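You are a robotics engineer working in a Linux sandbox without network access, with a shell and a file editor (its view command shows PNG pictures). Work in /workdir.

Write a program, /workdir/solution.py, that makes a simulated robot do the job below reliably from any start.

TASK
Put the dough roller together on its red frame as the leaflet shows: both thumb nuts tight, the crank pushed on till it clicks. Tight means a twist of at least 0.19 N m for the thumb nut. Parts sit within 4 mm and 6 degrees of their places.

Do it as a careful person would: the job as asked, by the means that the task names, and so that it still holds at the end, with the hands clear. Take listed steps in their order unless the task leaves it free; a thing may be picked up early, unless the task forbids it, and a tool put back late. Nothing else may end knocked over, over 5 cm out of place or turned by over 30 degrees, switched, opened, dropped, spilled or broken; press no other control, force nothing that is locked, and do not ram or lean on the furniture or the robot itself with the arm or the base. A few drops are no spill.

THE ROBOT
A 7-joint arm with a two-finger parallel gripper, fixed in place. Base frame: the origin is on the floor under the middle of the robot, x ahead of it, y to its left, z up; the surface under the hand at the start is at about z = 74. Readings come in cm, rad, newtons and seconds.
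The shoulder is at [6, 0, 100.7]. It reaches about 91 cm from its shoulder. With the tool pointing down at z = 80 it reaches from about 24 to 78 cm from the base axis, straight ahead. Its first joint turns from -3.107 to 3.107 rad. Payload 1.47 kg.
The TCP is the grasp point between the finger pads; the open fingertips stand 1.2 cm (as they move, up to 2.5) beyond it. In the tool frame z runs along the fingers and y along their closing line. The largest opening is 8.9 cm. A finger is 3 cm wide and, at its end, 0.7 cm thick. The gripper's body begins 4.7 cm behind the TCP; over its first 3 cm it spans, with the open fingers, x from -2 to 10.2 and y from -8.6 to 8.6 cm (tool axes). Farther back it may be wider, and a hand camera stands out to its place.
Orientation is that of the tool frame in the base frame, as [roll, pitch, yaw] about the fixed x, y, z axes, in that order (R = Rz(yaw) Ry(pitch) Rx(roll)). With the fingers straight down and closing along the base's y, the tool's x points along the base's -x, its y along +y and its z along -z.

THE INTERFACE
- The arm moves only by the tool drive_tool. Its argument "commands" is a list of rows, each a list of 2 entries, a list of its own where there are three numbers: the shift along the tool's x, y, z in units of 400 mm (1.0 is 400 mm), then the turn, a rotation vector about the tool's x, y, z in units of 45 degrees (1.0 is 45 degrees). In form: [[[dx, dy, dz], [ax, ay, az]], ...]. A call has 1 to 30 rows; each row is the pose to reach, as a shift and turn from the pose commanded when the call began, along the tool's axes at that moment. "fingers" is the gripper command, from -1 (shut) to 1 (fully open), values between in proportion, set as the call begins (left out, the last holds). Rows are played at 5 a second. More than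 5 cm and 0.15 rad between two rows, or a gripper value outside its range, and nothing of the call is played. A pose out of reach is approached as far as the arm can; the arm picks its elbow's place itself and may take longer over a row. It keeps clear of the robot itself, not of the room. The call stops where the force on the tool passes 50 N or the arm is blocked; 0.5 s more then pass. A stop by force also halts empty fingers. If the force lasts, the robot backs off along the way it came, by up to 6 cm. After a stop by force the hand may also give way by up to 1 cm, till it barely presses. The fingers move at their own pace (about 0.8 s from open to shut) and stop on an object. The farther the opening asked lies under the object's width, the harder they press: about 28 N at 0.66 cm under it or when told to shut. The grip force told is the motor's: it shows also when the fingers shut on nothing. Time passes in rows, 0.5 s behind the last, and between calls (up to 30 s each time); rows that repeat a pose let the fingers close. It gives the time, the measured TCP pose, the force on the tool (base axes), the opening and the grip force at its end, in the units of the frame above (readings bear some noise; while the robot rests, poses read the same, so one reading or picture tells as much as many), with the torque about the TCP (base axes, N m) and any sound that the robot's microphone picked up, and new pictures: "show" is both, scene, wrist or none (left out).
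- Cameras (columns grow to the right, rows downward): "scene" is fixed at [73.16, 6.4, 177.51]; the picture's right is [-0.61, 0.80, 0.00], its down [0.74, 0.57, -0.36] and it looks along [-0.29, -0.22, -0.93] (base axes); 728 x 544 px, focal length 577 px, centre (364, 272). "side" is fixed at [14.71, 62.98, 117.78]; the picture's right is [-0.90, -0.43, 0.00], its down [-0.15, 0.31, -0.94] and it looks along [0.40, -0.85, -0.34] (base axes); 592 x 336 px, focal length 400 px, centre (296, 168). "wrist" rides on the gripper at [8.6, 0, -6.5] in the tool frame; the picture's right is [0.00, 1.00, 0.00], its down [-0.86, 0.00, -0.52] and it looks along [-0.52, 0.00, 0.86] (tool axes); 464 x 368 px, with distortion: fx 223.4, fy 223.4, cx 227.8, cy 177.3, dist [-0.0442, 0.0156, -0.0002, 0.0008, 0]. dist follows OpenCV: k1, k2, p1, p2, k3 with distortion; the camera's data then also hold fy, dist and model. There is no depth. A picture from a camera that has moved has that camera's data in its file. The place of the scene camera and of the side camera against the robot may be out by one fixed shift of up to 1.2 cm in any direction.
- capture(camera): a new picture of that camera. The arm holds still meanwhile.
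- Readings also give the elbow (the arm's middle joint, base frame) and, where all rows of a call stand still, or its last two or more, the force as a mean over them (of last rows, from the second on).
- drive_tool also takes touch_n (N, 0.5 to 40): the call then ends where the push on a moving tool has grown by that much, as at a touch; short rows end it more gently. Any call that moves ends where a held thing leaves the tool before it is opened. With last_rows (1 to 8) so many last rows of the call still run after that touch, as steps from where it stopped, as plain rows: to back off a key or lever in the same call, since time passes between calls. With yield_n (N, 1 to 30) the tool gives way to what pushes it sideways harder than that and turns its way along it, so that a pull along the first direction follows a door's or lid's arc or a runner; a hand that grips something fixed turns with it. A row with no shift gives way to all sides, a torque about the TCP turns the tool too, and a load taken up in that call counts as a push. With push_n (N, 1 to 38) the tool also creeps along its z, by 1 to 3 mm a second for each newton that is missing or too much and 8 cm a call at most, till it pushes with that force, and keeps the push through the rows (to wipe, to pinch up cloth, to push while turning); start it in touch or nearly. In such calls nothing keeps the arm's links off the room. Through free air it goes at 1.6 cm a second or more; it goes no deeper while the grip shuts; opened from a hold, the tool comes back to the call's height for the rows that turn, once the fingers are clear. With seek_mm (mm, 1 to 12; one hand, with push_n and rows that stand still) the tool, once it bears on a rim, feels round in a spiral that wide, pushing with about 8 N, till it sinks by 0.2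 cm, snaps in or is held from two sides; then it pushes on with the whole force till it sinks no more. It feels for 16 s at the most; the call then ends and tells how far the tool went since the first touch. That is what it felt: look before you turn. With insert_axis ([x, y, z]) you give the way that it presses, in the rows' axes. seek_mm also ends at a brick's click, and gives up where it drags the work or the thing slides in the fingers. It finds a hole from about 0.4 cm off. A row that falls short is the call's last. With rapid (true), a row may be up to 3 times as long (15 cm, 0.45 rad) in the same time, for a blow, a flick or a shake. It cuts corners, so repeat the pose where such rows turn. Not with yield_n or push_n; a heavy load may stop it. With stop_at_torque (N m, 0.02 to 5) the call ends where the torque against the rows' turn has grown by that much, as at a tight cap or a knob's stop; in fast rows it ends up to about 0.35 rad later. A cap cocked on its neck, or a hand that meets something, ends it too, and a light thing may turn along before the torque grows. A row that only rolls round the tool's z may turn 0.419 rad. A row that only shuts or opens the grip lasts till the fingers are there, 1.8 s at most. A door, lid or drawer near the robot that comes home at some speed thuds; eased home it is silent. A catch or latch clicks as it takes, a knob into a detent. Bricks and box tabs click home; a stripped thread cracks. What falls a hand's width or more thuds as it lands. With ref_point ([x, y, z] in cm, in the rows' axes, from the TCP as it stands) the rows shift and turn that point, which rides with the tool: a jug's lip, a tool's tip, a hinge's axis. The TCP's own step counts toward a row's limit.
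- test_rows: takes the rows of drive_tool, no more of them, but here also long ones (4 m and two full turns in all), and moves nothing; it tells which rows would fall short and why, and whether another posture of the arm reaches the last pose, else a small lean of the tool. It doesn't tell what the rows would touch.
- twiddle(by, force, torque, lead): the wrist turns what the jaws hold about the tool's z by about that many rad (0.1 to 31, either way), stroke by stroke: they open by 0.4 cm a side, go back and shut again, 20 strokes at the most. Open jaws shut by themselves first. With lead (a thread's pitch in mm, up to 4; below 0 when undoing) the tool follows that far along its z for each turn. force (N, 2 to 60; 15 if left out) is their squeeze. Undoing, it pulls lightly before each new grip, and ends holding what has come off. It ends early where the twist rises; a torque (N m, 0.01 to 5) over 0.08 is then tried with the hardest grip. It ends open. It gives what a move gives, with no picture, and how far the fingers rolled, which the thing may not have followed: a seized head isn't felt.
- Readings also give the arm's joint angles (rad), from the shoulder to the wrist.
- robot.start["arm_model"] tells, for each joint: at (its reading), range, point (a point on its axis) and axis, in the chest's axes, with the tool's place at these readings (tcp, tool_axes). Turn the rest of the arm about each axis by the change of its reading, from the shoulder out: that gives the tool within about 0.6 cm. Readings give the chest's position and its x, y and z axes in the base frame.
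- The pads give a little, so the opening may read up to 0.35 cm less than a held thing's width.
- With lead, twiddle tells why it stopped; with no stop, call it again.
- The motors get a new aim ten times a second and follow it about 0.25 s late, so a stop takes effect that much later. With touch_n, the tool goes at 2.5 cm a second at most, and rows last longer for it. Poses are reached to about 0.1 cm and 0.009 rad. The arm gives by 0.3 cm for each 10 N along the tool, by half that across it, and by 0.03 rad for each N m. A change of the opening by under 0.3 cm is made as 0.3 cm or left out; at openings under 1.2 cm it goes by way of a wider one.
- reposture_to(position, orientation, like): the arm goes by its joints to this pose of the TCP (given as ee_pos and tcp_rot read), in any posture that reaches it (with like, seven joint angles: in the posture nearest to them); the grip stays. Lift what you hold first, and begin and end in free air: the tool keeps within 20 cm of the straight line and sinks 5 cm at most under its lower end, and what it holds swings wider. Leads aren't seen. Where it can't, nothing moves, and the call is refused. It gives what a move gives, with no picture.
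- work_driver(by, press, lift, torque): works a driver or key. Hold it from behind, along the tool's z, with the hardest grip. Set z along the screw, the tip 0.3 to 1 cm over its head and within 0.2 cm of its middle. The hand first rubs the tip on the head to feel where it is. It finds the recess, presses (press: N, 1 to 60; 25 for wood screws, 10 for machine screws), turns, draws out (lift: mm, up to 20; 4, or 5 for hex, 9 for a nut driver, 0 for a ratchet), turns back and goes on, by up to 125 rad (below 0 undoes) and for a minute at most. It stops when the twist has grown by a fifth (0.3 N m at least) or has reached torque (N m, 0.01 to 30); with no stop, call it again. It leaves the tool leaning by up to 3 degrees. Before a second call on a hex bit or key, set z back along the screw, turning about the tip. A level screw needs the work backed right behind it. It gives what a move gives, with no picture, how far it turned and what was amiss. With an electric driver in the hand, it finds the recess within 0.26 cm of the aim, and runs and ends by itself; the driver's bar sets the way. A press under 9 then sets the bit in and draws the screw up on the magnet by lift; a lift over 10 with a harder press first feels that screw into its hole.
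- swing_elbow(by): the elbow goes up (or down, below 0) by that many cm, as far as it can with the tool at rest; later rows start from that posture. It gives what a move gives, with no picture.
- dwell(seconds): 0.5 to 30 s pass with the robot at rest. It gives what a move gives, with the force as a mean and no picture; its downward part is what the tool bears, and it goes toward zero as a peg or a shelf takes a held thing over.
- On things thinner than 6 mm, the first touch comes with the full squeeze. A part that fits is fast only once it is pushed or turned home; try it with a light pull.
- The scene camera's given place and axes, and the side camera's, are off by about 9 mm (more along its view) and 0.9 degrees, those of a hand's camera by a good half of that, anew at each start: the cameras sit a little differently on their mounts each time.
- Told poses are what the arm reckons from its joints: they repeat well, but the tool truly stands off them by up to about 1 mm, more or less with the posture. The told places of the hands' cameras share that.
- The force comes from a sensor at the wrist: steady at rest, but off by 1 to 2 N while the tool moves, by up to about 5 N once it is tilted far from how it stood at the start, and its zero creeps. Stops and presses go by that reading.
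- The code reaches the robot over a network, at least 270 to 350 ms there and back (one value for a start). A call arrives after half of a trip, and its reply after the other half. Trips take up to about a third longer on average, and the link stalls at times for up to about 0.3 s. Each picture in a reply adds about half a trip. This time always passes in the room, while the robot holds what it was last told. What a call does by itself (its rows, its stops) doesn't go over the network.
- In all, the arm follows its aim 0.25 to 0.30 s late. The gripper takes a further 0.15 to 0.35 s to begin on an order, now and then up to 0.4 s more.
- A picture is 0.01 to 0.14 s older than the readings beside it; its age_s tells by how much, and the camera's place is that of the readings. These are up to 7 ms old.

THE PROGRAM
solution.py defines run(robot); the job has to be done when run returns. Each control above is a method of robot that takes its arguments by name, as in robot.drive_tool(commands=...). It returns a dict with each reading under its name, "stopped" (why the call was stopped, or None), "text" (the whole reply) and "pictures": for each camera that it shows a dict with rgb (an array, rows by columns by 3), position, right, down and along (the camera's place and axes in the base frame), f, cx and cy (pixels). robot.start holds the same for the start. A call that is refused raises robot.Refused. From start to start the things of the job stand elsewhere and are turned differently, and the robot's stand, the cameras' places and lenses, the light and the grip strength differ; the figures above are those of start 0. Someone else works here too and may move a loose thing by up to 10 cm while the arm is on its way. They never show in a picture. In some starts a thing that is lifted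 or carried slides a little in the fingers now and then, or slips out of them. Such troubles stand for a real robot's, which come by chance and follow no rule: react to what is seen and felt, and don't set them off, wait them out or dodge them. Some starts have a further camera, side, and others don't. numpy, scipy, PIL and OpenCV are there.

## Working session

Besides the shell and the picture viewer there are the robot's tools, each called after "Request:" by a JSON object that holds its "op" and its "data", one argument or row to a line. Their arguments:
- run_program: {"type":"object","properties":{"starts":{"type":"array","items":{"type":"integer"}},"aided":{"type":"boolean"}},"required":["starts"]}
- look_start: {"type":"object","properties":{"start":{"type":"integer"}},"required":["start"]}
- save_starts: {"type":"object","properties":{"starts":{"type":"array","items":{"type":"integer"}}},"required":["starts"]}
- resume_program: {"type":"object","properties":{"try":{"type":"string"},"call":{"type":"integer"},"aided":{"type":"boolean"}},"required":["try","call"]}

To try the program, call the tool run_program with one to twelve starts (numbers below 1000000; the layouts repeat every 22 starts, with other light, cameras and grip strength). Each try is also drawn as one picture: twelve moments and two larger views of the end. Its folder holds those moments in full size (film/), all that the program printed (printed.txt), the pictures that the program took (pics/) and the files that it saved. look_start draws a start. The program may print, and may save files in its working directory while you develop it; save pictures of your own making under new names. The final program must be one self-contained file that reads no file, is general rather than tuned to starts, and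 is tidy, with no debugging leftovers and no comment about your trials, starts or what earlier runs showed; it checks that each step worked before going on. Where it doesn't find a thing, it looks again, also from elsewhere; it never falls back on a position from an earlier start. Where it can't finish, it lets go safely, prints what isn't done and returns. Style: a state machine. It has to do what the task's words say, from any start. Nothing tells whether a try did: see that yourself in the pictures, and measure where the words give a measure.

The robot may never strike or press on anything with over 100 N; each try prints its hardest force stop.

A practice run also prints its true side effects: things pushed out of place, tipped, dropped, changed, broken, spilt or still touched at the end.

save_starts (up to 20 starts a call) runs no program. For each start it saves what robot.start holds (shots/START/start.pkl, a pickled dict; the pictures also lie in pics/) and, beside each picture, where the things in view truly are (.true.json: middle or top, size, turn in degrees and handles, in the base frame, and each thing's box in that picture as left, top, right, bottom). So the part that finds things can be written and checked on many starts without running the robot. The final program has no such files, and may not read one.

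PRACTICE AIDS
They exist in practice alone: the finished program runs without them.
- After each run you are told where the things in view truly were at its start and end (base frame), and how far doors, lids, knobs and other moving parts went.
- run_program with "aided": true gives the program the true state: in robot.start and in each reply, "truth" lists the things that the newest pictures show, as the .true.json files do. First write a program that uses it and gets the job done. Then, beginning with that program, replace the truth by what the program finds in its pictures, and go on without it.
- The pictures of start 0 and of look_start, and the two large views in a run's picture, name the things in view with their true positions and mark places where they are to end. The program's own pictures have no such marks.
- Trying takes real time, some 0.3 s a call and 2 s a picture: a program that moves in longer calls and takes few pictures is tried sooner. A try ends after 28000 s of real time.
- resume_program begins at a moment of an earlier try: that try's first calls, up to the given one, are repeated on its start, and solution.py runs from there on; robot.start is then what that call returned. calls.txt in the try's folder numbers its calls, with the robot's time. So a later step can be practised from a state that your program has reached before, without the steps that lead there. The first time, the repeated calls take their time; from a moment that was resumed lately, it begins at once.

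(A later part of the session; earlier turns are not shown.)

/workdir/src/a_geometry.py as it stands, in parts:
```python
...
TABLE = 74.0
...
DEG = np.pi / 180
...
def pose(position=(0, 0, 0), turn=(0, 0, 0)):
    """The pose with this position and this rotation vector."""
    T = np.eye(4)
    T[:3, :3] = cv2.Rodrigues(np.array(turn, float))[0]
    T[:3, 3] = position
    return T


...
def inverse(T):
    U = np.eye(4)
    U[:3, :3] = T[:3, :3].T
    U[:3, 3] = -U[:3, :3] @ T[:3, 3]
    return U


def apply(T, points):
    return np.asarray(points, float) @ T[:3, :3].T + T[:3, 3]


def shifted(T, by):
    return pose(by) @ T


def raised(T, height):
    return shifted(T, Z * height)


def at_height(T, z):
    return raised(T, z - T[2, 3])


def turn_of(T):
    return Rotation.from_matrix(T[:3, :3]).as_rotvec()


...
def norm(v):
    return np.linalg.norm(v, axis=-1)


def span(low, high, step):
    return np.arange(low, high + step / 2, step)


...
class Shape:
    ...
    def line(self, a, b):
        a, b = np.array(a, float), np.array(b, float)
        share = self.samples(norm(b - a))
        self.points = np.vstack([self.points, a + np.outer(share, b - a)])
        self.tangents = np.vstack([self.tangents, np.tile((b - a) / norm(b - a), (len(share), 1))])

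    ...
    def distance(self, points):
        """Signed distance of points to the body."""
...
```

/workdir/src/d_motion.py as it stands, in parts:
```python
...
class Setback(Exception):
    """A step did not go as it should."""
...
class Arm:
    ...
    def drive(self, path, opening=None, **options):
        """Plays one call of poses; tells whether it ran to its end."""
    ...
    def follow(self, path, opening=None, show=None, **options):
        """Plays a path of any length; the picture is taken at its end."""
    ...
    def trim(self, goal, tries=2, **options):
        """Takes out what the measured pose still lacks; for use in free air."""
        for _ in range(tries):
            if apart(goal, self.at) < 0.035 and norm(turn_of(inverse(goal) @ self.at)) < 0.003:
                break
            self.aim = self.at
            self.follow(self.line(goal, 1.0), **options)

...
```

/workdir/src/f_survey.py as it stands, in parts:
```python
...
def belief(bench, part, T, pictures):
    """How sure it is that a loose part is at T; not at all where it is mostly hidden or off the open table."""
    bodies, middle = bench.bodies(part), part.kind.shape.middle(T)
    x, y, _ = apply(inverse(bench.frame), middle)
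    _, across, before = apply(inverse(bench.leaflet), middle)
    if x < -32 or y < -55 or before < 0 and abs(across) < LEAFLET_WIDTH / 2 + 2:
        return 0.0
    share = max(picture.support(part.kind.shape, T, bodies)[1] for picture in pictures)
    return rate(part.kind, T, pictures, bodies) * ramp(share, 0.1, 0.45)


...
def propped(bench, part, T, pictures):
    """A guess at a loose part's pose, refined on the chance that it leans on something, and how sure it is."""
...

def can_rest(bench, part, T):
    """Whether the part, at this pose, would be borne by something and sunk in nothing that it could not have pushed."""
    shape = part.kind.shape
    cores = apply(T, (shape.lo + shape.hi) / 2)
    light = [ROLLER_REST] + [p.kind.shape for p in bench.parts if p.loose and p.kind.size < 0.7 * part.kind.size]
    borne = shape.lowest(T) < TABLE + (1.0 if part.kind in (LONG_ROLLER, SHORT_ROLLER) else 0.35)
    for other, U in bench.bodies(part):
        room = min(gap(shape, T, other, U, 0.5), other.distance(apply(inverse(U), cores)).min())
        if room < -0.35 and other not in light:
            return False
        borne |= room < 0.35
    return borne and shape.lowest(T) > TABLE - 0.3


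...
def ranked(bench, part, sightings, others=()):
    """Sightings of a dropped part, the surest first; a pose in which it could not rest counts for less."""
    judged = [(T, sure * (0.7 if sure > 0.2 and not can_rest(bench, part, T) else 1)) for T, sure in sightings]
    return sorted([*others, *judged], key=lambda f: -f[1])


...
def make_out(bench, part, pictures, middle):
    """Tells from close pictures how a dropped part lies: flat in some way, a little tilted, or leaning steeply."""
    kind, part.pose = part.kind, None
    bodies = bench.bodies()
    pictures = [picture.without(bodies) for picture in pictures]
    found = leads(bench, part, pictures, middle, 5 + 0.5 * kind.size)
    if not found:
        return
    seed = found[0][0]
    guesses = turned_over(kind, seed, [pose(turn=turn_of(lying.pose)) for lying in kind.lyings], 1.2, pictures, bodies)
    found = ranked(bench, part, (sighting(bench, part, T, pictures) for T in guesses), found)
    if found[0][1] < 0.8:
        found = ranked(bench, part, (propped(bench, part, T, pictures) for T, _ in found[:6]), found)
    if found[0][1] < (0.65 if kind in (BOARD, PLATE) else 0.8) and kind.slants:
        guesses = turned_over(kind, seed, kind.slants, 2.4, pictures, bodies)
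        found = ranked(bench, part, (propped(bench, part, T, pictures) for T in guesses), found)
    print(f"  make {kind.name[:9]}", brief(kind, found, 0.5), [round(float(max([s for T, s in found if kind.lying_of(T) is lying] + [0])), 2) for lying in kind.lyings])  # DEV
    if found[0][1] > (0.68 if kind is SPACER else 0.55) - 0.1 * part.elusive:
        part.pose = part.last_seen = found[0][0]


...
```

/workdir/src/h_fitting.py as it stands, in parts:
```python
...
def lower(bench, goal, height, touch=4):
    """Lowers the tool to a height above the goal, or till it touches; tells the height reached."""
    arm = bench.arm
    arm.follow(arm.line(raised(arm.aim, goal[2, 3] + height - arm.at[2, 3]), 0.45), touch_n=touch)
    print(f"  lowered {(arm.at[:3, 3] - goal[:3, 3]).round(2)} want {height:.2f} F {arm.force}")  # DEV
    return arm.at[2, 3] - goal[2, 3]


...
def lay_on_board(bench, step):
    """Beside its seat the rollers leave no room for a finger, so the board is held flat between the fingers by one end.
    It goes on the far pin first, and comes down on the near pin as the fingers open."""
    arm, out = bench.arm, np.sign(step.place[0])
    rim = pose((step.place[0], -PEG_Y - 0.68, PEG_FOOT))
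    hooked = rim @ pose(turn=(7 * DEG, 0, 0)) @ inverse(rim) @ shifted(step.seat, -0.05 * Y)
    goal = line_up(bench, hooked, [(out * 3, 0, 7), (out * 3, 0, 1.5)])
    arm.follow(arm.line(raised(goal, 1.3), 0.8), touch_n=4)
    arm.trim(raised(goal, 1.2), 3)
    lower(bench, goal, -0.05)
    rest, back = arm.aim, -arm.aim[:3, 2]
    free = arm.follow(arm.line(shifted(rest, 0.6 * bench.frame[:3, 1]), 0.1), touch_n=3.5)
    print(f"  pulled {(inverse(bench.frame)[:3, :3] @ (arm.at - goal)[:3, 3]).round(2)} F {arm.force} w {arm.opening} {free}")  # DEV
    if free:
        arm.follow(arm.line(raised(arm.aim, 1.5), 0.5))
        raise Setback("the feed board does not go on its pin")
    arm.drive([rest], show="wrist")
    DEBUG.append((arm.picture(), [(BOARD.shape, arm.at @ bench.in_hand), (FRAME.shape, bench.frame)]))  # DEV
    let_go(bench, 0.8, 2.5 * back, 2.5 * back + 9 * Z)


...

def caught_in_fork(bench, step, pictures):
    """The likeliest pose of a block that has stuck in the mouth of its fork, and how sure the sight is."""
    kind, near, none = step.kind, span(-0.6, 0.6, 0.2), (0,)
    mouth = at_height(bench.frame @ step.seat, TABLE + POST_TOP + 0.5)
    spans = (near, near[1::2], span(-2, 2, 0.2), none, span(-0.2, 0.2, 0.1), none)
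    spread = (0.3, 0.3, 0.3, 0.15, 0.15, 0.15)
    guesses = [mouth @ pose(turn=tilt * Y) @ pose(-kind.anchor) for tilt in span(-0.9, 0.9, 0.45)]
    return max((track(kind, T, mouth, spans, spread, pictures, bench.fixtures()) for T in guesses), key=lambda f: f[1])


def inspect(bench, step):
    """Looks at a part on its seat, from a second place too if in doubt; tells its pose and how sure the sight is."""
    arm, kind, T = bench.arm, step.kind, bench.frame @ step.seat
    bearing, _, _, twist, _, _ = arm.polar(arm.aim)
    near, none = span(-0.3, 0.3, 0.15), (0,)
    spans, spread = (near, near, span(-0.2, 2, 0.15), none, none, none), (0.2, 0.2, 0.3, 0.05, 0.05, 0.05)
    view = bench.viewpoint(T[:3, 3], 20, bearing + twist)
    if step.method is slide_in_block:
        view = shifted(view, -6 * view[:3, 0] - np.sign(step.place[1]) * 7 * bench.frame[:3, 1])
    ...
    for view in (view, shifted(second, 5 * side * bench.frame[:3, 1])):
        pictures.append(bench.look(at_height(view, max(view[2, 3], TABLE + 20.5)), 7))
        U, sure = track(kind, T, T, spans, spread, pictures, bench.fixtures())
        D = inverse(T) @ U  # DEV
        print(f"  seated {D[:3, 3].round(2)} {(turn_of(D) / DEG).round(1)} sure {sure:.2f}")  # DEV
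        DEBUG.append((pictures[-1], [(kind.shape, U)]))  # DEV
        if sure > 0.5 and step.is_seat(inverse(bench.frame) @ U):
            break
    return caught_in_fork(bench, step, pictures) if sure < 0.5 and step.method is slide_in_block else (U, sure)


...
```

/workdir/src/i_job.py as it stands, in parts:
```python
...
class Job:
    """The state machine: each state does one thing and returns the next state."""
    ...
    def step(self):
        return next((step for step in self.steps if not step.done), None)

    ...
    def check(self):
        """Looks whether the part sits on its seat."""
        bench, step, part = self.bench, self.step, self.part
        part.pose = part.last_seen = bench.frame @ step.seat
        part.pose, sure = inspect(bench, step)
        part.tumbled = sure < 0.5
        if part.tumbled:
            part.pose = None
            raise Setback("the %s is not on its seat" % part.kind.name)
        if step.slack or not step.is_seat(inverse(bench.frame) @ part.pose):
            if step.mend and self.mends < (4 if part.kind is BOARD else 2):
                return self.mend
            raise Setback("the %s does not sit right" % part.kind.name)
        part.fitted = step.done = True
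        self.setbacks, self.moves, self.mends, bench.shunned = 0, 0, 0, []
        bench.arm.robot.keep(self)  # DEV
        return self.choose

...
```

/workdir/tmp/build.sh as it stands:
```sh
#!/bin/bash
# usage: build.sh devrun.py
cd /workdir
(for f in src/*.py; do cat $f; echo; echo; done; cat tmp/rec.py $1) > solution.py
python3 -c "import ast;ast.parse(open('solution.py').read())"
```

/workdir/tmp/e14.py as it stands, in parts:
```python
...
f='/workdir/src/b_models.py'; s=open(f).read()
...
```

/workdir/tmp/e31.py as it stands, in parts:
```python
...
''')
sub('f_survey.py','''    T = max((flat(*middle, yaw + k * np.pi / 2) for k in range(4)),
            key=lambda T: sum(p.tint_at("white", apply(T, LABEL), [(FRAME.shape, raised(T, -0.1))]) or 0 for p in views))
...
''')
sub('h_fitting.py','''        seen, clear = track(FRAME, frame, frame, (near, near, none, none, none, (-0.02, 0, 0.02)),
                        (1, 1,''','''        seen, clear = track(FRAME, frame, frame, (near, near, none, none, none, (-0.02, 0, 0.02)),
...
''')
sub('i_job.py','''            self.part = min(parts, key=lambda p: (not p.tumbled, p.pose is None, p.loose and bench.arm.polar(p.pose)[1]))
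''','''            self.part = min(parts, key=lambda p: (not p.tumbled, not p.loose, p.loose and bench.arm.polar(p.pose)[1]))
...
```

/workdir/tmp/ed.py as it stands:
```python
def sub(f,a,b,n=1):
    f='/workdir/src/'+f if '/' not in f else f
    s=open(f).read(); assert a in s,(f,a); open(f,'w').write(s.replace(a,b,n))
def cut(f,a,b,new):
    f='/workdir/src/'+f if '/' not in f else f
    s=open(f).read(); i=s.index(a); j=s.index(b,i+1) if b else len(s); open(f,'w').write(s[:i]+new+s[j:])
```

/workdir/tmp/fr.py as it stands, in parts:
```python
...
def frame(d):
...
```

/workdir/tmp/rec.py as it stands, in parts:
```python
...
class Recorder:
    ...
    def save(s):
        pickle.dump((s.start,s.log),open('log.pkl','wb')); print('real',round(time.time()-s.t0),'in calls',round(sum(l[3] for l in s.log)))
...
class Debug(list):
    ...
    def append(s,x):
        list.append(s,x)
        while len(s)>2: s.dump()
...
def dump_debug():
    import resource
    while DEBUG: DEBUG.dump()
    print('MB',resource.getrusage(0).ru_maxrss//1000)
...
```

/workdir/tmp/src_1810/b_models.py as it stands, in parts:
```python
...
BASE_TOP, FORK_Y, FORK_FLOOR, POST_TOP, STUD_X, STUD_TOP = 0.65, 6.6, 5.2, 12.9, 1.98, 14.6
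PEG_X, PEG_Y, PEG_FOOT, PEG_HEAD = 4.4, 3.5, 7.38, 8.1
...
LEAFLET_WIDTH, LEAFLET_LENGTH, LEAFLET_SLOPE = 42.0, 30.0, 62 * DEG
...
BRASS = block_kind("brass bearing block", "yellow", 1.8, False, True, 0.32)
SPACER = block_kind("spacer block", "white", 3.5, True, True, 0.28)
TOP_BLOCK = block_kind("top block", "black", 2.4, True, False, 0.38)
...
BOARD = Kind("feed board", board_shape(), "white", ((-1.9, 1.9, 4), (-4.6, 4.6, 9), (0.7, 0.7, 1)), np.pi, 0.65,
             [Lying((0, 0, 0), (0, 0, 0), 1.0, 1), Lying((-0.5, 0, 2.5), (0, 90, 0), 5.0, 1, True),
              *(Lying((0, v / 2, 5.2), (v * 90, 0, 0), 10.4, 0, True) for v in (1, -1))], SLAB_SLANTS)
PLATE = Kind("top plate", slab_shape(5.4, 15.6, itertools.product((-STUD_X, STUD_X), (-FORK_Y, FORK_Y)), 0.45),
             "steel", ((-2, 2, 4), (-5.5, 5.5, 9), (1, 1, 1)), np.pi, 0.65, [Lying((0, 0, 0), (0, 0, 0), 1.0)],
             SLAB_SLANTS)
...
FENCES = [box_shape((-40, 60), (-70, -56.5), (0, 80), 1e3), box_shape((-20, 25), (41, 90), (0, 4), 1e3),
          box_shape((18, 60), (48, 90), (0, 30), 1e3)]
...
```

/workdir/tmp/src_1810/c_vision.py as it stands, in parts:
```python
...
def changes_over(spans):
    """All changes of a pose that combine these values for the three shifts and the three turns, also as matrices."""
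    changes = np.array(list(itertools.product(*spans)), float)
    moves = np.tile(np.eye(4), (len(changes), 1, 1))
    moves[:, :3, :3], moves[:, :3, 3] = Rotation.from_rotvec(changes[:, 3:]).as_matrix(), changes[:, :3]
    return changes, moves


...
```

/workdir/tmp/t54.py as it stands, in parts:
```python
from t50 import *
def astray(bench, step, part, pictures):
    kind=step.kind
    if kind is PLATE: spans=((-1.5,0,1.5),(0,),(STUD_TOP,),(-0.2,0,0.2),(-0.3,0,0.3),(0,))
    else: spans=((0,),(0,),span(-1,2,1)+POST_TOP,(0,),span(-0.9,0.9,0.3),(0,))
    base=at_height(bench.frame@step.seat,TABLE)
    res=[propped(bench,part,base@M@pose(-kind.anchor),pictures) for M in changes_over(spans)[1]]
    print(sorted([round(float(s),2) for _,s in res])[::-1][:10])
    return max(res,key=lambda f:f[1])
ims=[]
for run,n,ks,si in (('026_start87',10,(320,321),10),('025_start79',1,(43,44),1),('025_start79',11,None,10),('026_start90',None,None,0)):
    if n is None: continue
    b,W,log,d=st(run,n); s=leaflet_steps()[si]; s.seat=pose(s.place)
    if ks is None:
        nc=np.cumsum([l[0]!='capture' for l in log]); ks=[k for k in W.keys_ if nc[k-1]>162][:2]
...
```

```bash
cd /workdir; cat > tmp/e32.py <<'E'
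from ed import *
sub('f_survey.py','''    x, y, _ = apply(inverse(bench.frame), middle)
    _, across, before = apply(inverse(bench.leaflet), middle)
    if x < -32 or y < -55 or before < 0 and abs(across) < LEAFLET_WIDTH / 2 + 2:
''','''    foot = apply(inverse(bench.frame), [middle]) * (1, 1, 0)
    fenced = min(fence.distance(foot)[0] for fence in FENCES) < 1.5
    _, across, before = apply(inverse(bench.leaflet), middle)
    if foot[0, 0] < -32 or fenced or before < 0 and abs(across) < LEAFLET_WIDTH / 2 + 2:
''')
sub('f_survey.py','''def can_rest(''','''def rocked(bench, part, middle, spans, pictures):
    """Sightings from many guesses, in which the part is shifted along and turned about the axes at its middle."""
    return [propped(bench, part, middle @ move @ pose(-part.kind.anchor), pictures) for move in changes_over(spans)[1]]


def can_rest(''')
sub('f_survey.py','''    if found[0][1] < (0.65 if kind in (BOARD, PLATE) else 0.8) and kind.slants:
''','''    if found[0][1] < 0.65 and kind in (BOARD, PLATE):
        spans = ((0,), (0,), (0,), (-0.25, 0, 0.25), (-0.3, 0, 0.3), (0,))
        for T in (seed, found[0][0]):
            found = ranked(bench, part, rocked(bench, part, T @ pose(kind.anchor), spans, pictures), found)
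    if found[0][1] < (0.65 if kind in (BOARD, PLATE) else 0.8) and kind.slants:
''')
cut('h_fitting.py','def caught_in_fork(','def inspect(','''def astray(bench, step, part, pictures):
    """The likeliest pose of a part that has stuck at the entry to its seat, and how sure the sight is."""
    none = (0,)
    if step.method is slide_in_block:
        entry, spans = POST_TOP, (none, none, span(-1, 2, 1), none, span(-0.9, 0.9, 0.3), none)
    else:
        entry = STUD_TOP if step.kind is PLATE else PEG_HEAD + 0.3
        spans = ((-1.5, 0, 1.5), (-0.7, 0.7), none, (-0.2, 0, 0.2), (-0.3, 0, 0.3), none)
    middle = at_height(bench.frame @ step.seat, TABLE + entry)
    return max(rocked(bench, part, middle, spans, pictures), key=lambda f: f[1])


''')
sub('h_fitting.py','def inspect(bench, step):','def inspect(bench, step, part):')
sub('h_fitting.py','''    return caught_in_fork(bench, step, pictures) if sure < 0.5 and step.method is slide_in_block else (U, sure)
''','''    if sure < 0.5 and kind in (BRASS, SPACER, TOP_BLOCK, BOARD, PLATE):
        U, sure = astray(bench, step, part, pictures)
        print(f"  astray {(inverse(T) @ U)[:3, 3].round(2)} {(turn_of(inverse(T) @ U) / DEG).round(1)} sure {sure:.2f}")  # DEV
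    return U, sure
''')
sub('i_job.py','inspect(bench, step)','inspect(bench, step, part)')
sub('i_job.py','''            if step.mend and self.mends < (4 if part.kind is BOARD else 2):
''','''            near = norm((part.pose - bench.frame @ step.seat)[:2, 3]) < 1.2
            if step.mend and near and self.mends < (4 if part.kind is BOARD else 2):
''')
sub('h_fitting.py','''    arm.trim(raised(goal, 1.2), 3)
    lower(bench, goal, -0.05)
''','''    for x, y in ((0, 0), (0, 0.15), (-0.15, 0.05), (0.15, 0.05), (0, -0.15)):
        arm.trim(shifted(goal, bench.frame[:3, :3] @ (x, y, 1.2)), 3)
        if lower(bench, goal, -0.05) < 0.28:
            break
    else:
        raise Setback("the feed board bears on the head of its pin")
''')
E
cd tmp && python3 e32.py && cat t43.py && time python3 t43.py close | tail -25
```

```text
from cases import *
cs=pickle.load(open('cases.pkl','rb')); sel=sys.argv[1]; ims=[]; bad=0; T0=time.time()
SURE=[]
import io,contextlib
for n,c in enumerate(cs):
    t=c['truth']
    if sel not in ('all','close','wide') and str(n) not in sel.split(',') and sel not in t['name']: continue
    if sel=='close' and not c['close'] or sel=='wide' and c['close']: continue
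    b,part,views=stage(c); t0=time.time(); f=io.StringIO()
    with contextlib.redirect_stdout(f):
        if c['close']: make_out(b,part,views,c['P'][:2])
        else:
            part.pose=None; bodies=b.bodies(); found=leads(b,part,[v.without(bodies) for v in views],c['P'][:2],24); some=[]
            for T,sure in found:
                if sure>(0.5 if len(views)==1 else 0.3) and all(norm((apply(T,part.kind.anchor)-apply(U,part.kind.anchor))[:2])>3 for U in some): some.append(T)
            hit=[k for k,T in enumerate(some[:2]) if norm((part.kind.shape.middle(T)-t['centre'])[:2])<3+.3*part.kind.size]
            print('     ',part.kind.name[:9],hit,brief(part.kind,found,3))
    if not c['close']:
        if hit[:1]!=[0]: bad+=not hit; print(n,'2nd' if hit else 'BAD',c['run'][4:],c['calls'],t['centre'],t['tilt'],f'{time.time()-t0:.0f}s',f.getvalue().strip()[:130],flush=True)
        continue
    SURE.append((part.kind.name[:5],float(re.findall(r'=([-\d.]+)',f.getvalue()+'=0')[0])))
    T=part.pose; err=99 if T is None else norm(part.kind.shape.middle(T)-t['centre'])
    up={NUT:2,BRASS:2,SPACER:2,TOP_BLOCK:2,BOARD:2,PLATE:2}.get(part.kind)
    tilt=None if T is None or up is None else np.arccos(np.clip(T[2,2],-1,1))/DEG
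    ok=err<0.6 and (tilt is None or abs(tilt-t['tilt'])<12 or part.kind in (SPACER,BOARD,PLATE) and abs(180-tilt-t['tilt'])<12); bad+=not ok
    if not ok or len(sys.argv)>2: print(n,'ok ' if ok else 'BAD',c['run'][4:],c['calls'],'C' if c['close'] else 'W',t['centre'],t['tilt'],f'err {err:.1f} {time.time()-t0:.0f}s',f.getvalue().strip()[5:200],flush=True)
    if len(sys.argv)>2:
        for p in views: im=cv2.resize(crop(draw(p,[part.body]*(T is not None),4),p,t['centre'],max(t['size'])*.5*p.sharpness(t['centre'])+18,4),(300,300)); cv2.putText(im,str(n),(5,20),0,.7,(0,255,255),2); ims.append(im)
print(' '.join(f'{a}{b}' for a,b in sorted(SURE)))
print('bad',bad,round(time.time()-T0))
if ims:
    while len(ims)%6: ims.append(0*ims[0])
    cv2.imwrite('m.jpg',np.vstack([np.hstack(ims[k:k+6]) for k in range(0,len(ims),6)]))
88 BAD start56 (367, 368) C [58.1, -16.4, 76.3] 7 err 99.0 3s thumb nut [ 58.3 -16.4  76.4]L0t=0.53 [ 58.  -16.7  76.7]L1=0.33 [ 58.4 -17.8  75.3]L1=0.20 [0.53, 0.33, 0.17]
89 BAD start56 (368, 369) C [58.1, -16.4, 76.3] 7 err 99.0 3s thumb nut [ 58.3 -16.4  76.4]L0t=0.38 [ 59.6 -19.4  74.8]L2=0.25 [ 59.6 -19.6  74.8]L0=0.22 [0.38, 0.24, 0.25]
120 BAD start57 (391, 392) C [68.7, 43.1, 75.2] 90 err 99.0 2s thumb nut [69.  43.  74.8]L0=0.00 [69.1 42.4 75.3]L1=0.00 [69.  44.9 75.3]L1=0.00 [0.0, 0.0, 0.0]
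122 BAD start57 (395, 396) C [68.7, 43.1, 75.2] 90 err 99.0 2s thumb nut [69.1 43.1 74.8]L0=0.00 [69.1 42.4 75.3]L1=0.00 [68.8 44.7 75.3]L1=0.00 [0.0, 0.0, 0.0]
137 BAD start65 (71, 72) C [49.9, 33.4, 74.5] 0 err 99.0 12s feed boar [50.5 31.  74.5]L0=0.40 [50.8 29.2 79.2]L3=0.19 [50.8 29.  80.2]L3=0.14 [0.4, 0.0, 0.19, 0.19]
158 BAD start67 (152, 153) C [51.4, -9.6, 79.7] 105 err 99.0 16s feed boar [51.4 -8.2 80. ]L3=0.24 [51.4 -8.1 80. ]L3=0.22 [52.  -9.3 77.3]L1=0.21 [0.11, 0.21, 0.24, 0.24]
165 BAD start67 (207, 208) C [70.1, -21.1, 74.9] 13 err 99.0 2s thumb nut [ 72.7 -22.4  75.3]L1=0.52 [ 72.6 -22.4  75.3]L1=0.38 [ 72.8 -22.6  76.2]L1t=0.30 [0.17, 0.52, 0.18]
167 BAD start67 (208, 209) C [70.1, -21.1, 74.9] 13 err 99.0 2s thumb nut [ 71.3 -27.3  75.3]L1=0.45 [ 70.5 -28.6  75.3]L1=0.15 [ 71.2 -27.4  75.3]L1=0.14 [0.07, 0.45, 0.11]
168 BAD start67 (253, 254) C [51.4, -9.6, 79.7] 105 err 99.0 19s feed boar [51.5 -7.3 80.6]L3t=0.30 [51.2 -6.6 79.5]L3t=0.30 [51.4 -7.1 79.9]L3t=0.26 [0.14, 0.21, 0.3, 0.3]
brass1.14 brass1.16 brass1.25 brass1.32 brass1.34 brass1.36 brass1.38 brass1.44 brass1.48 brass1.54 brass1.55 crank0.84 crank0.89 crank1.04 feed 0.24 feed 0.3 feed 0.4 feed 0.67 feed 0.71 feed 0.72 feed 0.72 feed 0.74 feed 0.75 feed 0.75 feed 0.75 feed 0.76 feed 0.76 feed 0.76 feed 0.77 feed 0.78 feed 0.78 feed 0.8 feed 0.8 feed 0.81 feed 0.83 feed 0.87 feed 0.9 feed 0.93 feed 0.95 feed 0.97 feed 1.09 long-0.55 long-0.71 long-0.78 space1.1 thumb0.0 thumb0.0 thumb0.38 thumb0.45 thumb0.52 thumb0.53 thumb0.83 thumb0.93 thumb0.94 thumb0.96 thumb0.97 thumb0.98 thumb0.98 thumb0.98 thumb0.98 thumb1.0 thumb1.09 thumb1.13 thumb1.15 top b1.13 top b1.17 top b1.23 top b1.37 top p0.74 top p0.8 top p1.09 top p1.11 top p1.14
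bad 9 420
real	7m1.105s
user	6m59.585s
sys	0m1.292s
```

```bash
cd /workdir; cat > tmp/d11.py <<'E'
VERBOSE=False
LIMIT=[400,1300]
_line_up=line_up; SEEN=[]; RNG=[]
def line_up(bench,seat,way):
    arm=bench.arm; goal=_line_up(bench,seat,way); kind=bench.held.kind
    if not RNG: RNG.append(np.random.default_rng(int(abs(arm.shoulder[0]*1e4+bench.frame[1,3]*1e3))))
    rng=RNG[0]; a=rng.uniform(0,6.28); d=np.array([np.cos(a),np.sin(a),0])
    if kind is BOARD:
        print('BIAS',(0.2*d).round(2)); return shifted(goal,bench.frame[:3,:3]@(0.2*d))
    if bench.held not in SEEN:
        SEEN.append(bench.held); off=d*(rng.uniform(0.2,1.8) if kind is PLATE else rng.uniform(0.1,0.5))+Z*rng.uniform(0,1.5)
        arm.follow(arm.line(shifted(arm.aim,off))); w=arm.holding; arm.holding=None; arm.drive([arm.aim]*3,w+1.5); arm.holding=w
        print('DROP',kind.name,off.round(1)); arm.drive([arm.aim]*5,0); print('STILL HELD')
    return goal
def run(robot):
    import sys
    robot=Recorder(robot); np.set_printoptions(suppress=True)
    out=sys.stdout; sys.stdout=open('out.txt','w',buffering=1); fails=[]
    try:
        job=Job(robot); job.MOST_SETBACKS=5; job.steps=[job.steps[k] for k in (0,8,9,10,4)]; job.steps=job.steps[:4]; state=job.survey
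        while True:
            job.run(state); step=job.step
            if step is None or job.bench.leaflet is None: break
            print('FAILED',step.kind.name); fails.append(step.kind.name); step.done=job.part.fitted=True
            if job.part.pose is None: job.part.pose=pose((0,0,-50))
            job.setbacks=job.moves=0; state=job.choose
    except Exception:
        traceback.print_exc(file=sys.stdout); traceback.print_exc(limit=-1,file=out)
    finally:
        sys.stdout=out
        print('fails',fails)
        robot.save(); dump_debug()
E
tmp/build.sh tmp/d11.py
```

```text
(no output)
```

Request:
{"op": "run_program", "data": {
  "starts": [84,85,86,87,88,89,90,91],
  "aided": true
}}

```text
start 84: the program ran to its end; ended at 670 s after 202 calls; force stops 0; side effects: none; picture: runs/027_start84/film.png
truly, at the start (base frame, cm): brass bearing block middle [43.8, -35.0, 74.9], turned -39.0 degrees; brass bearing block middle [49.5, -37.3, 74.9], turned -14.0 degrees; spacer block middle [43.3, -46.5, 75.7], turned 46.0 degrees; spacer block middle [38.2, -10.9, 75.7], turned 32.0 degrees; top block middle [51.2, -42.7, 75.2], turned -46.0 degrees; top block middle [68.5, -55.9, 75.2], turned 21.0 degrees; long-axled roller middle [42.5, 10.8, 76.4], turned -11.0 degrees; short-axled roller middle [49.6, 10.4, 76.4], turned -11.0 degrees; feed board middle [71.0, -7.4, 74.5], turned 130.0 degrees; feed board middle [75.3, -43.6, 74.5], turned -78.0 degrees; top plate middle [61.2, 17.0, 74.5], turned 109.0 degrees; crank middle [63.9, -37.3, 74.9], turned 31.0 degrees; thumb nut middle [45.6, -26.3, 74.7], turned -28.0 degrees; thumb nut middle [74.3, -19.3, 74.7], turned -158.0 degrees; roller rest middle [46.2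, 10.6, 75.0], turned -101.0 degrees
truly, at the end (base frame, cm): brass bearing block middle [56.3, -24.4, 75.2], turned 97.0 degrees; brass bearing block middle [49.5, -37.3, 74.9], turned -14.0 degrees; spacer block middle [43.3, -46.5, 75.7], turned 46.0 degrees; spacer block middle [34.6, -11.9, 75.7], turned 7.0 degrees; top block middle [51.2, -42.7, 75.2], turned -46.0 degrees; top block middle [68.5, -55.9, 75.2], turned 21.0 degrees; long-axled roller middle [42.5, 10.8, 76.4], turned -11.0 degrees; short-axled roller middle [49.6, 10.4, 76.4], turned -11.0 degrees; feed board middle [51.4, -13.4, 81.9], turned -90.0 degrees; feed board middle [60.2, -13.4, 81.9], turned -90.0 degrees; top plate middle [55.9, -13.5, 87.4], turned 90.0 degrees; crank middle [63.7, -37.4, 74.9], turned 30.0 degrees; thumb nut middle [45.6, -26.3, 74.7], turned -28.0 degrees; thumb nut middle [74.3, -19.3, 74.7], turned -158.0 degrees; roller rest middle [46.2, 10.6, 75.0], turned -101.0 degrees
fails ['brass bearing block']
real 868 in calls 592
MB 219

start 85: the program ran to its end; ended at 500 s after 180 calls; force stops 0; side effects: none; picture: runs/027_start85/film.png
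truly, at the start (base frame, cm): brass bearing block middle [48.9, -13.3, 74.9], turned 92.0 degrees; brass bearing block middle [70.8, -24.5, 74.9], turned -120.0 degrees; spacer block middle [51.7, -42.6, 75.7], turned 165.0 degrees; spacer block middle [51.2, -30.7, 75.7], turned -96.0 degrees; top block middle [74.9, -29.7, 75.2], turned -161.0 degrees; top block middle [72.3, -14.5, 75.2], turned 57.0 degrees; long-axled roller middle [54.5, 12.7, 76.4], turned -25.0 degrees; short-axled roller middle [61.3, 10.6, 76.4], turned -25.0 degrees; feed board middle [75.7, -6.1, 74.5], turned -15.0 degrees; feed board middle [77.8, -46.8, 74.5], turned 38.0 degrees; top plate middle [72.8, 12.8, 74.5], turned 90.0 degrees; crank middle [66.4, -35.5, 74.9], turned -9.0 degrees; thumb nut middle [45.9, -26.7, 74.7], turned 78.0 degrees; thumb nut middle [56.0, -33.3, 74.7], turned 12.0 degrees; roller rest middle [58.0, 11.6, 75.0], turned -115.0 degrees
truly, at the end (base frame, cm): brass bearing block middle [60.8, -20.1, 80.1], turned 91.0 degrees; brass bearing block middle [70.8, -24.5, 74.9], turned -120.0 degrees; spacer block middle [51.7, -42.6, 75.7], turned 165.0 degrees; spacer block middle [51.2, -30.7, 75.7], turned -96.0 degrees; top block middle [74.9, -29.7, 75.2], turned -161.0 degrees; top block middle [72.3, -14.5, 75.2], turned 57.0 degrees; long-axled roller middle [54.5, 12.7, 76.4], turned -25.0 degrees; short-axled roller middle [61.3, 10.6, 76.4], turned -25.0 degrees; feed board middle [56.5, -13.5, 81.9], turned 90.0 degrees; feed board middle [65.2, -13.4, 81.9], turned 91.0 degrees; top plate middle [60.9, -13.4, 87.4], turned -90.0 degrees; crank middle [66.4, -35.5, 74.9], turned -9.0 degrees; thumb nut middle [45.9, -26.7, 74.7],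 turned 78.0 degrees; thumb nut middle [56.0, -33.3, 74.7], turned 12.0 degrees; roller rest middle [58.0, 11.6, 75.0], turned -115.0 degrees
fails []
real 687 in calls 488
MB 212

start 86: the program ran to its end; ended at 590 s after 199 calls; force stops 0; side effects: none; picture: runs/027_start86/film.png
truly, at the start (base frame, cm): brass bearing block middle [58.8, -30.5, 74.9], turned 164.0 degrees; brass bearing block middle [71.3, -0.3, 74.9], turned -89.0 degrees; spacer block middle [73.2, -19.3, 75.7], turned 49.0 degrees; spacer block middle [62.8, -39.2, 75.7], turned -89.0 degrees; top block middle [38.7, -15.6, 75.2], turned 78.0 degrees; top block middle [41.2, -31.7, 75.2], turned 141.0 degrees; long-axled roller middle [44.4, 3.9, 76.4], turned -1.0 degrees; short-axled roller middle [51.4, 4.7, 76.4], turned -1.0 degrees; feed board middle [66.2, -9.4, 74.5], turned -86.0 degrees; feed board middle [74.1, -46.6, 74.5], turned -158.0 degrees; top plate middle [66.2, 16.4, 74.5], turned 103.0 degrees; crank middle [71.3, -29.7, 74.9], turned -5.0 degrees; thumb nut middle [38.2, -48.6, 74.7], turned 100.0 degrees; thumb nut middle [58.8, -43.3, 74.7], turned -84.0 degrees
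truly, at the end (base frame, cm): brass bearing block middle [55.8, -20.1, 80.1], turned 90.0 degrees; brass bearing block middle [71.3, -0.3, 74.9], turned -89.0 degrees; spacer block middle [73.2, -19.3, 75.7], turned 49.0 degrees; spacer block middle [62.8, -39.2, 75.7], turned -89.0 degrees; top block middle [38.7, -15.6, 75.2], turned 78.0 degrees; top block middle [41.2, -31.7, 75.2], turned 141.0 degrees; long-axled roller middle [44.4, 3.9, 76.4], turned -1.0 degrees; short-axled roller middle [51.4, 4.7, 76.4], turned -1.0 degrees; feed board middle [51.4, -13.4, 81.9], turned -90.0 degrees; feed board middle [60.2, -13.5, 81.9], turned 89.0 degrees; top plate middle [55.8, -13.4, 87.4], turned -90.0 degrees; crank middle [71.3, -29.7, 74.9], turned -5.0 degrees; thumb nut middle [38.2, -48.6, 74.7], turned 100.0 degrees; thumb nut middle [58.8, -43.3, 74.7], turned -84.0 degrees; roller rest middle [48.0, 4.3, 75.0], turned -91.0 degrees
fails []
real 823 in calls 592
MB 212

start 87: the program ran to its end; ended at 542 s after 152 calls; force stops 0; side effects: none; picture: runs/027_start87/film.png
truly, at the start (base frame, cm): brass bearing block middle [74.7, -7.0, 74.9], turned -149.0 degrees; brass bearing block middle [62.5, -34.2, 74.9], turned 98.0 degrees; spacer block middle [55.9, -31.6, 75.7], turned 153.0 degrees; spacer block middle [60.4, -23.8, 75.7], turned -71.0 degrees; top block middle [82.5, -31.6, 75.2], turned 91.0 degrees; top block middle [50.1, -15.7, 75.2], turned 108.0 degrees; long-axled roller middle [60.3, 15.6, 76.4], turned 5.0 degrees; short-axled roller middle [67.2, 17.2, 76.4], turned 5.0 degrees; feed board middle [72.5, 3.0, 74.5], turned -4.0 degrees; feed board middle [82.4, -7.5, 74.5], turned -106.0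 degrees; top plate middle [43.3, 8.6, 74.5], turned 92.0 degrees; crank middle [73.5, -26.5, 74.9], turned 11.0 degrees; thumb nut middle [48.2, -4.2, 74.7], turned -151.0 degrees; thumb nut middle [66.7, -23.5, 74.7], turned 23.0 degrees; chilled dough ball middle [61.7, 41.4, 75.6], turned -108.0 degrees; chilled dough ball middle [62.0, 47.3, 75.6], turned -86.0 degrees
truly, at the end (base frame, cm): brass bearing block middle [74.7, -7.0, 74.9], turned -149.0 degrees; brass bearing block middle [65.8, -15.1, 80.1], turned 90.0 degrees; spacer block middle [55.9, -31.6, 75.7], turned 153.0 degrees; spacer block middle [60.4, -23.8, 75.7], turned -71.0 degrees; top block middle [82.5, -31.6, 75.2], turned 91.0 degrees; top block middle [50.1, -15.7, 75.2], turned 108.0 degrees; long-axled roller middle [60.3, 15.6, 76.4], turned 5.0 degrees; short-axled roller middle [67.2, 17.2, 76.4], turned 5.0 degrees; feed board middle [61.4, -8.4, 81.9], turned 90.0 degrees; feed board middle [70.1, -8.4, 81.9], turned 90.0 degrees; top plate middle [65.7, -10.4, 81.3], turned 93.0 degrees; crank middle [73.5, -26.5, 74.9], turned 11.0 degrees; thumb nut middle [48.2, -4.2, 74.7], turned -151.0 degrees; thumb nut middle [66.7, -23.5, 74.7], turned 23.0 degrees
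fails ['top plate']
real 737 in calls 479
MB 228

start 88: the program ran to its end; ended at 570 s after 162 calls; force stops 0; side effects: none; picture: runs/027_start88/film.png
truly, at the start (base frame, cm): brass bearing block middle [58.5, -53.7, 74.9], turned 139.0 degrees; brass bearing block middle [50.3, -48.3, 74.9], turned -135.0 degrees; spacer block middle [39.3, -2.8, 75.7], turned 152.0 degrees; spacer block middle [48.3, -26.1, 75.7], turned -47.0 degrees; top block middle [55.1, -35.1, 75.2], turned 163.0 degrees; top block middle [42.8, -18.9, 75.2], turned -168.0 degrees; long-axled roller middle [43.5, 12.4, 76.4], turned 6.0 degrees; short-axled roller middle [50.4, 14.1, 76.4], turned 6.0 degrees; feed board middle [71.0, -1.7, 74.5], turned 173.0 degrees; feed board middle [71.3, -22.3, 74.5], turned -162.0 degrees; top plate middle [62.4, 16.0, 74.5], turned 69.0 degrees; crank middle [72.5, -31.0, 74.9], turned 9.0 degrees; thumb nut middle [65.3, -40.2, 74.7], turned 36.0 degrees; thumb nut middle [48.1, -34.3, 74.7], turned -180.0 degrees; roller rest middle [47.1, 13.3, 75.0], turned -84.0 degrees
truly, at the end (base frame, cm): brass bearing block middle [58.5, -53.7, 74.9], turned 139.0 degrees; brass bearing block middle [55.8, -20.1, 80.1], turned 91.0 degrees; spacer block middle [39.3, -2.8, 75.7], turned 152.0 degrees; spacer block middle [48.3, -26.1, 75.7], turned -47.0 degrees; top block middle [55.1, -35.1, 75.2], turned 163.0 degrees; top block middle [42.8, -18.9, 75.2], turned -168.0 degrees; long-axled roller middle [43.5, 12.4, 76.4], turned 6.0 degrees; short-axled roller middle [50.4, 14.1, 76.4], turned 6.0 degrees; feed board middle [51.4, -13.4, 81.9], turned 89.0 degrees; feed board middle [60.2, -13.4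, 81.9], turned 90.0 degrees; top plate middle [55.4, -11.4, 82.6], turned 81.0 degrees; crank middle [72.5, -31.0, 74.9], turned 9.0 degrees; thumb nut middle [65.3, -40.2, 74.7], turned 36.0 degrees; thumb nut middle [48.1, -34.3, 74.7], turned -180.0 degrees
fails ['top plate']
real 769 in calls 521
MB 231

start 89: the program ran to its end; ended at 356 s after 126 calls; force stops 0; side effects: none; picture: runs/027_start89/film.png
truly, at the start (base frame, cm): brass bearing block middle [56.9, -2.7, 74.9], turned 49.0 degrees; brass bearing block middle [40.4, -20.3, 74.9], turned -15.0 degrees; spacer block middle [74.3, -34.3, 75.7], turned 46.0 degrees; spacer block middle [51.3, -40.4, 75.7], turned 141.0 degrees; top block middle [56.2, -52.2, 75.2], turned 54.0 degrees; top block middle [43.0, -39.7, 75.2], turned 170.0 degrees; long-axled roller middle [42.0, 2.6, 76.4], turned -15.0 degrees; short-axled roller middle [49.1, 1.8, 76.4], turned -15.0 degrees; feed board middle [68.3, -7.4, 74.5], turned -47.0 degrees; feed board middle [66.8, -52.5, 74.5], turned 124.0 degrees; top plate middle [64.1, 12.2, 74.5], turned 109.0 degrees; crank middle [59.9, -41.5, 74.9], turned -5.0 degrees; thumb nut middle [70.1, -22.3, 74.7], turned -27.0 degrees; thumb nut middle [75.2, -43.5, 74.7], turned -170.0 degrees
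truly, at the end (base frame, cm): brass bearing block middle [56.9, -2.7, 74.9], turned 49.0 degrees; brass bearing block middle [55.8, -25.1, 80.1], turned 89.0 degrees; spacer block middle [74.3, -34.3, 75.7], turned 46.0 degrees; spacer block middle [51.3, -40.4, 75.7], turned 141.0 degrees; top block middle [56.2, -52.2, 75.2], turned 54.0 degrees; top block middle [43.0, -39.7, 75.2], turned 170.0 degrees; long-axled roller middle [42.0, 2.6, 76.4], turned -15.0 degrees; short-axled roller middle [49.1, 1.8, 76.4], turned -15.0 degrees; feed board middle [51.4, -18.4, 81.9], turned -90.0 degrees; feed board middle [60.2, -18.4, 81.9], turned 91.0 degrees; top plate middle [55.9, -18.4, 87.4], turned 90.0 degrees; crank middle [59.9, -41.5, 74.9], turned -5.0 degrees; thumb nut middle [70.1, -22.3, 74.7], turned -27.0 degrees; thumb nut middle [75.2, -43.5, 74.7], turned -170.0 degrees; roller rest middle [45.7, 2.2, 75.0], turned -104.0 degrees
fails []
real 535 in calls 360
MB 202

start 90: the program ran to its end; ended at 580 s after 165 calls; force stops 0; side effects: none; picture: runs/027_start90/film.png
truly, at the start (base frame, cm): brass bearing block middle [56.4, -37.7, 74.9], turned -150.0 degrees; brass bearing block middle [67.9, -26.6, 74.9], turned 133.0 degrees; spacer block middle [56.0, -31.2, 75.7], turned -26.0 degrees; spacer block middle [36.4, -30.3, 75.7], turned -12.0 degrees; top block middle [66.5, -12.9, 75.2], turned 89.0 degrees; top block middle [69.3, -19.1, 75.2], turned 160.0 degrees; long-axled roller middle [45.3, 29.8, 76.4], turned -10.0 degrees; short-axled roller middle [52.4, 29.5, 76.4], turned -10.0 degrees; feed board middle [68.7, 16.6, 74.5], turned -89.0 degrees; feed board middle [40.4, -13.1, 74.5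], turned -160.0 degrees; top plate middle [68.8, 31.7, 74.5], turned -138.0 degrees; crank middle [56.3, -20.4, 74.9], turned 16.0 degrees; thumb nut middle [79.7, -32.3, 74.7], turned 90.0 degrees; thumb nut middle [59.6, -11.4, 74.7], turned -135.0 degrees
truly, at the end (base frame, cm): brass bearing block middle [55.8, -5.1, 80.1], turned -90.0 degrees; brass bearing block middle [67.9, -26.6, 74.9], turned 133.0 degrees; spacer block middle [56.0, -31.2, 75.7], turned -26.0 degrees; spacer block middle [36.4, -30.3, 75.7], turned -12.0 degrees; top block middle [66.5, -12.9, 75.2], turned 89.0 degrees; top block middle [69.3, -19.1, 75.2], turned 160.0 degrees; long-axled roller middle [45.3, 29.8, 76.4], turned -10.0 degrees; short-axled roller middle [52.4, 29.5, 76.4], turned -10.0 degrees; feed board middle [55.6, 1.4, 75.3], turned 93.0 degrees; feed board middle [51.4, 1.6, 81.9], turned 90.0 degrees; top plate middle [55.7, 1.4, 82.6], turned -89.0 degrees; crank middle [56.3, -20.4, 74.9], turned 16.0 degrees; thumb nut middle [79.7, -32.3, 74.7], turned 90.0 degrees; thumb nut middle [59.6, -11.4, 74.7], turned -135.0 degrees
fails ['feed board', 'top plate']
real 809 in calls 536
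MB 230

start 91: the program ran to its end; ended at 369 s after 125 calls; force stops 0; side effects: none; picture: runs/027_start91/film.png
truly, at the start (base frame, cm): brass bearing block middle [38.5, -28.9, 74.9], turned 165.0 degrees; brass bearing block middle [52.7, -37.8, 74.9], turned 122.0 degrees; spacer block middle [29.4, -43.1, 75.7], turned -88.0 degrees; spacer block middle [47.1, -35.9, 75.7], turned 156.0 degrees; top block middle [42.0, -56.0, 75.2], turned 39.0 degrees; top block middle [27.1, -38.0, 75.2], turned 47.0 degrees; long-axled roller middle [43.6, -1.2, 76.4], turned -22.0 degrees; short-axled roller middle [50.5, -3.0, 76.4], turned -22.0 degrees; feed board middle [70.1, -18.4, 74.5], turned -162.0 degrees; feed board middle [70.7, -32.1, 74.5], turned -73.0 degrees; top plate middle [77.3, 2.2, 74.5], turned 13.0 degrees; crank middle [61.4, -37.9, 74.9], turned 15.0 degrees; thumb nut middle [52.9, -44.5, 74.7], turned 105.0 degrees; thumb nut middle [68.9, -57.3, 74.7], turned -38.0 degrees
truly, at the end (base frame, cm): brass bearing block middle [55.8, -30.1, 80.1], turned -89.0 degrees; brass bearing block middle [52.7, -37.8, 74.9], turned 122.0 degrees; spacer block middle [29.4, -43.1, 75.7], turned -88.0 degrees; spacer block middle [47.1, -35.9, 75.7], turned 156.0 degrees; top block middle [42.0, -56.0, 75.2], turned 39.0 degrees; top block middle [27.1, -38.0, 75.2], turned 47.0 degrees; long-axled roller middle [43.6, -1.2, 76.4], turned -22.0 degrees; short-axled roller middle [50.5, -3.0, 76.4], turned -22.0 degrees; feed board middle [51.4, -23.4, 81.9], turned 90.0 degrees; feed board middle [60.2, -23.4, 81.9], turned -89.0 degrees; top plate middle [55.8, -23.4, 87.4], turned -90.0 degrees; crank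 middle [61.4, -37.9, 74.9], turned 15.0 degrees; thumb nut middle [52.9, -44.5, 74.7], turned 105.0 degrees; thumb nut middle [68.9, -57.3, 74.7], turned -38.0 degrees; roller rest middle [47.2, -2.1, 75.0], turned -112.0 degrees
fails []
real 546 in calls 365
MB 203
```

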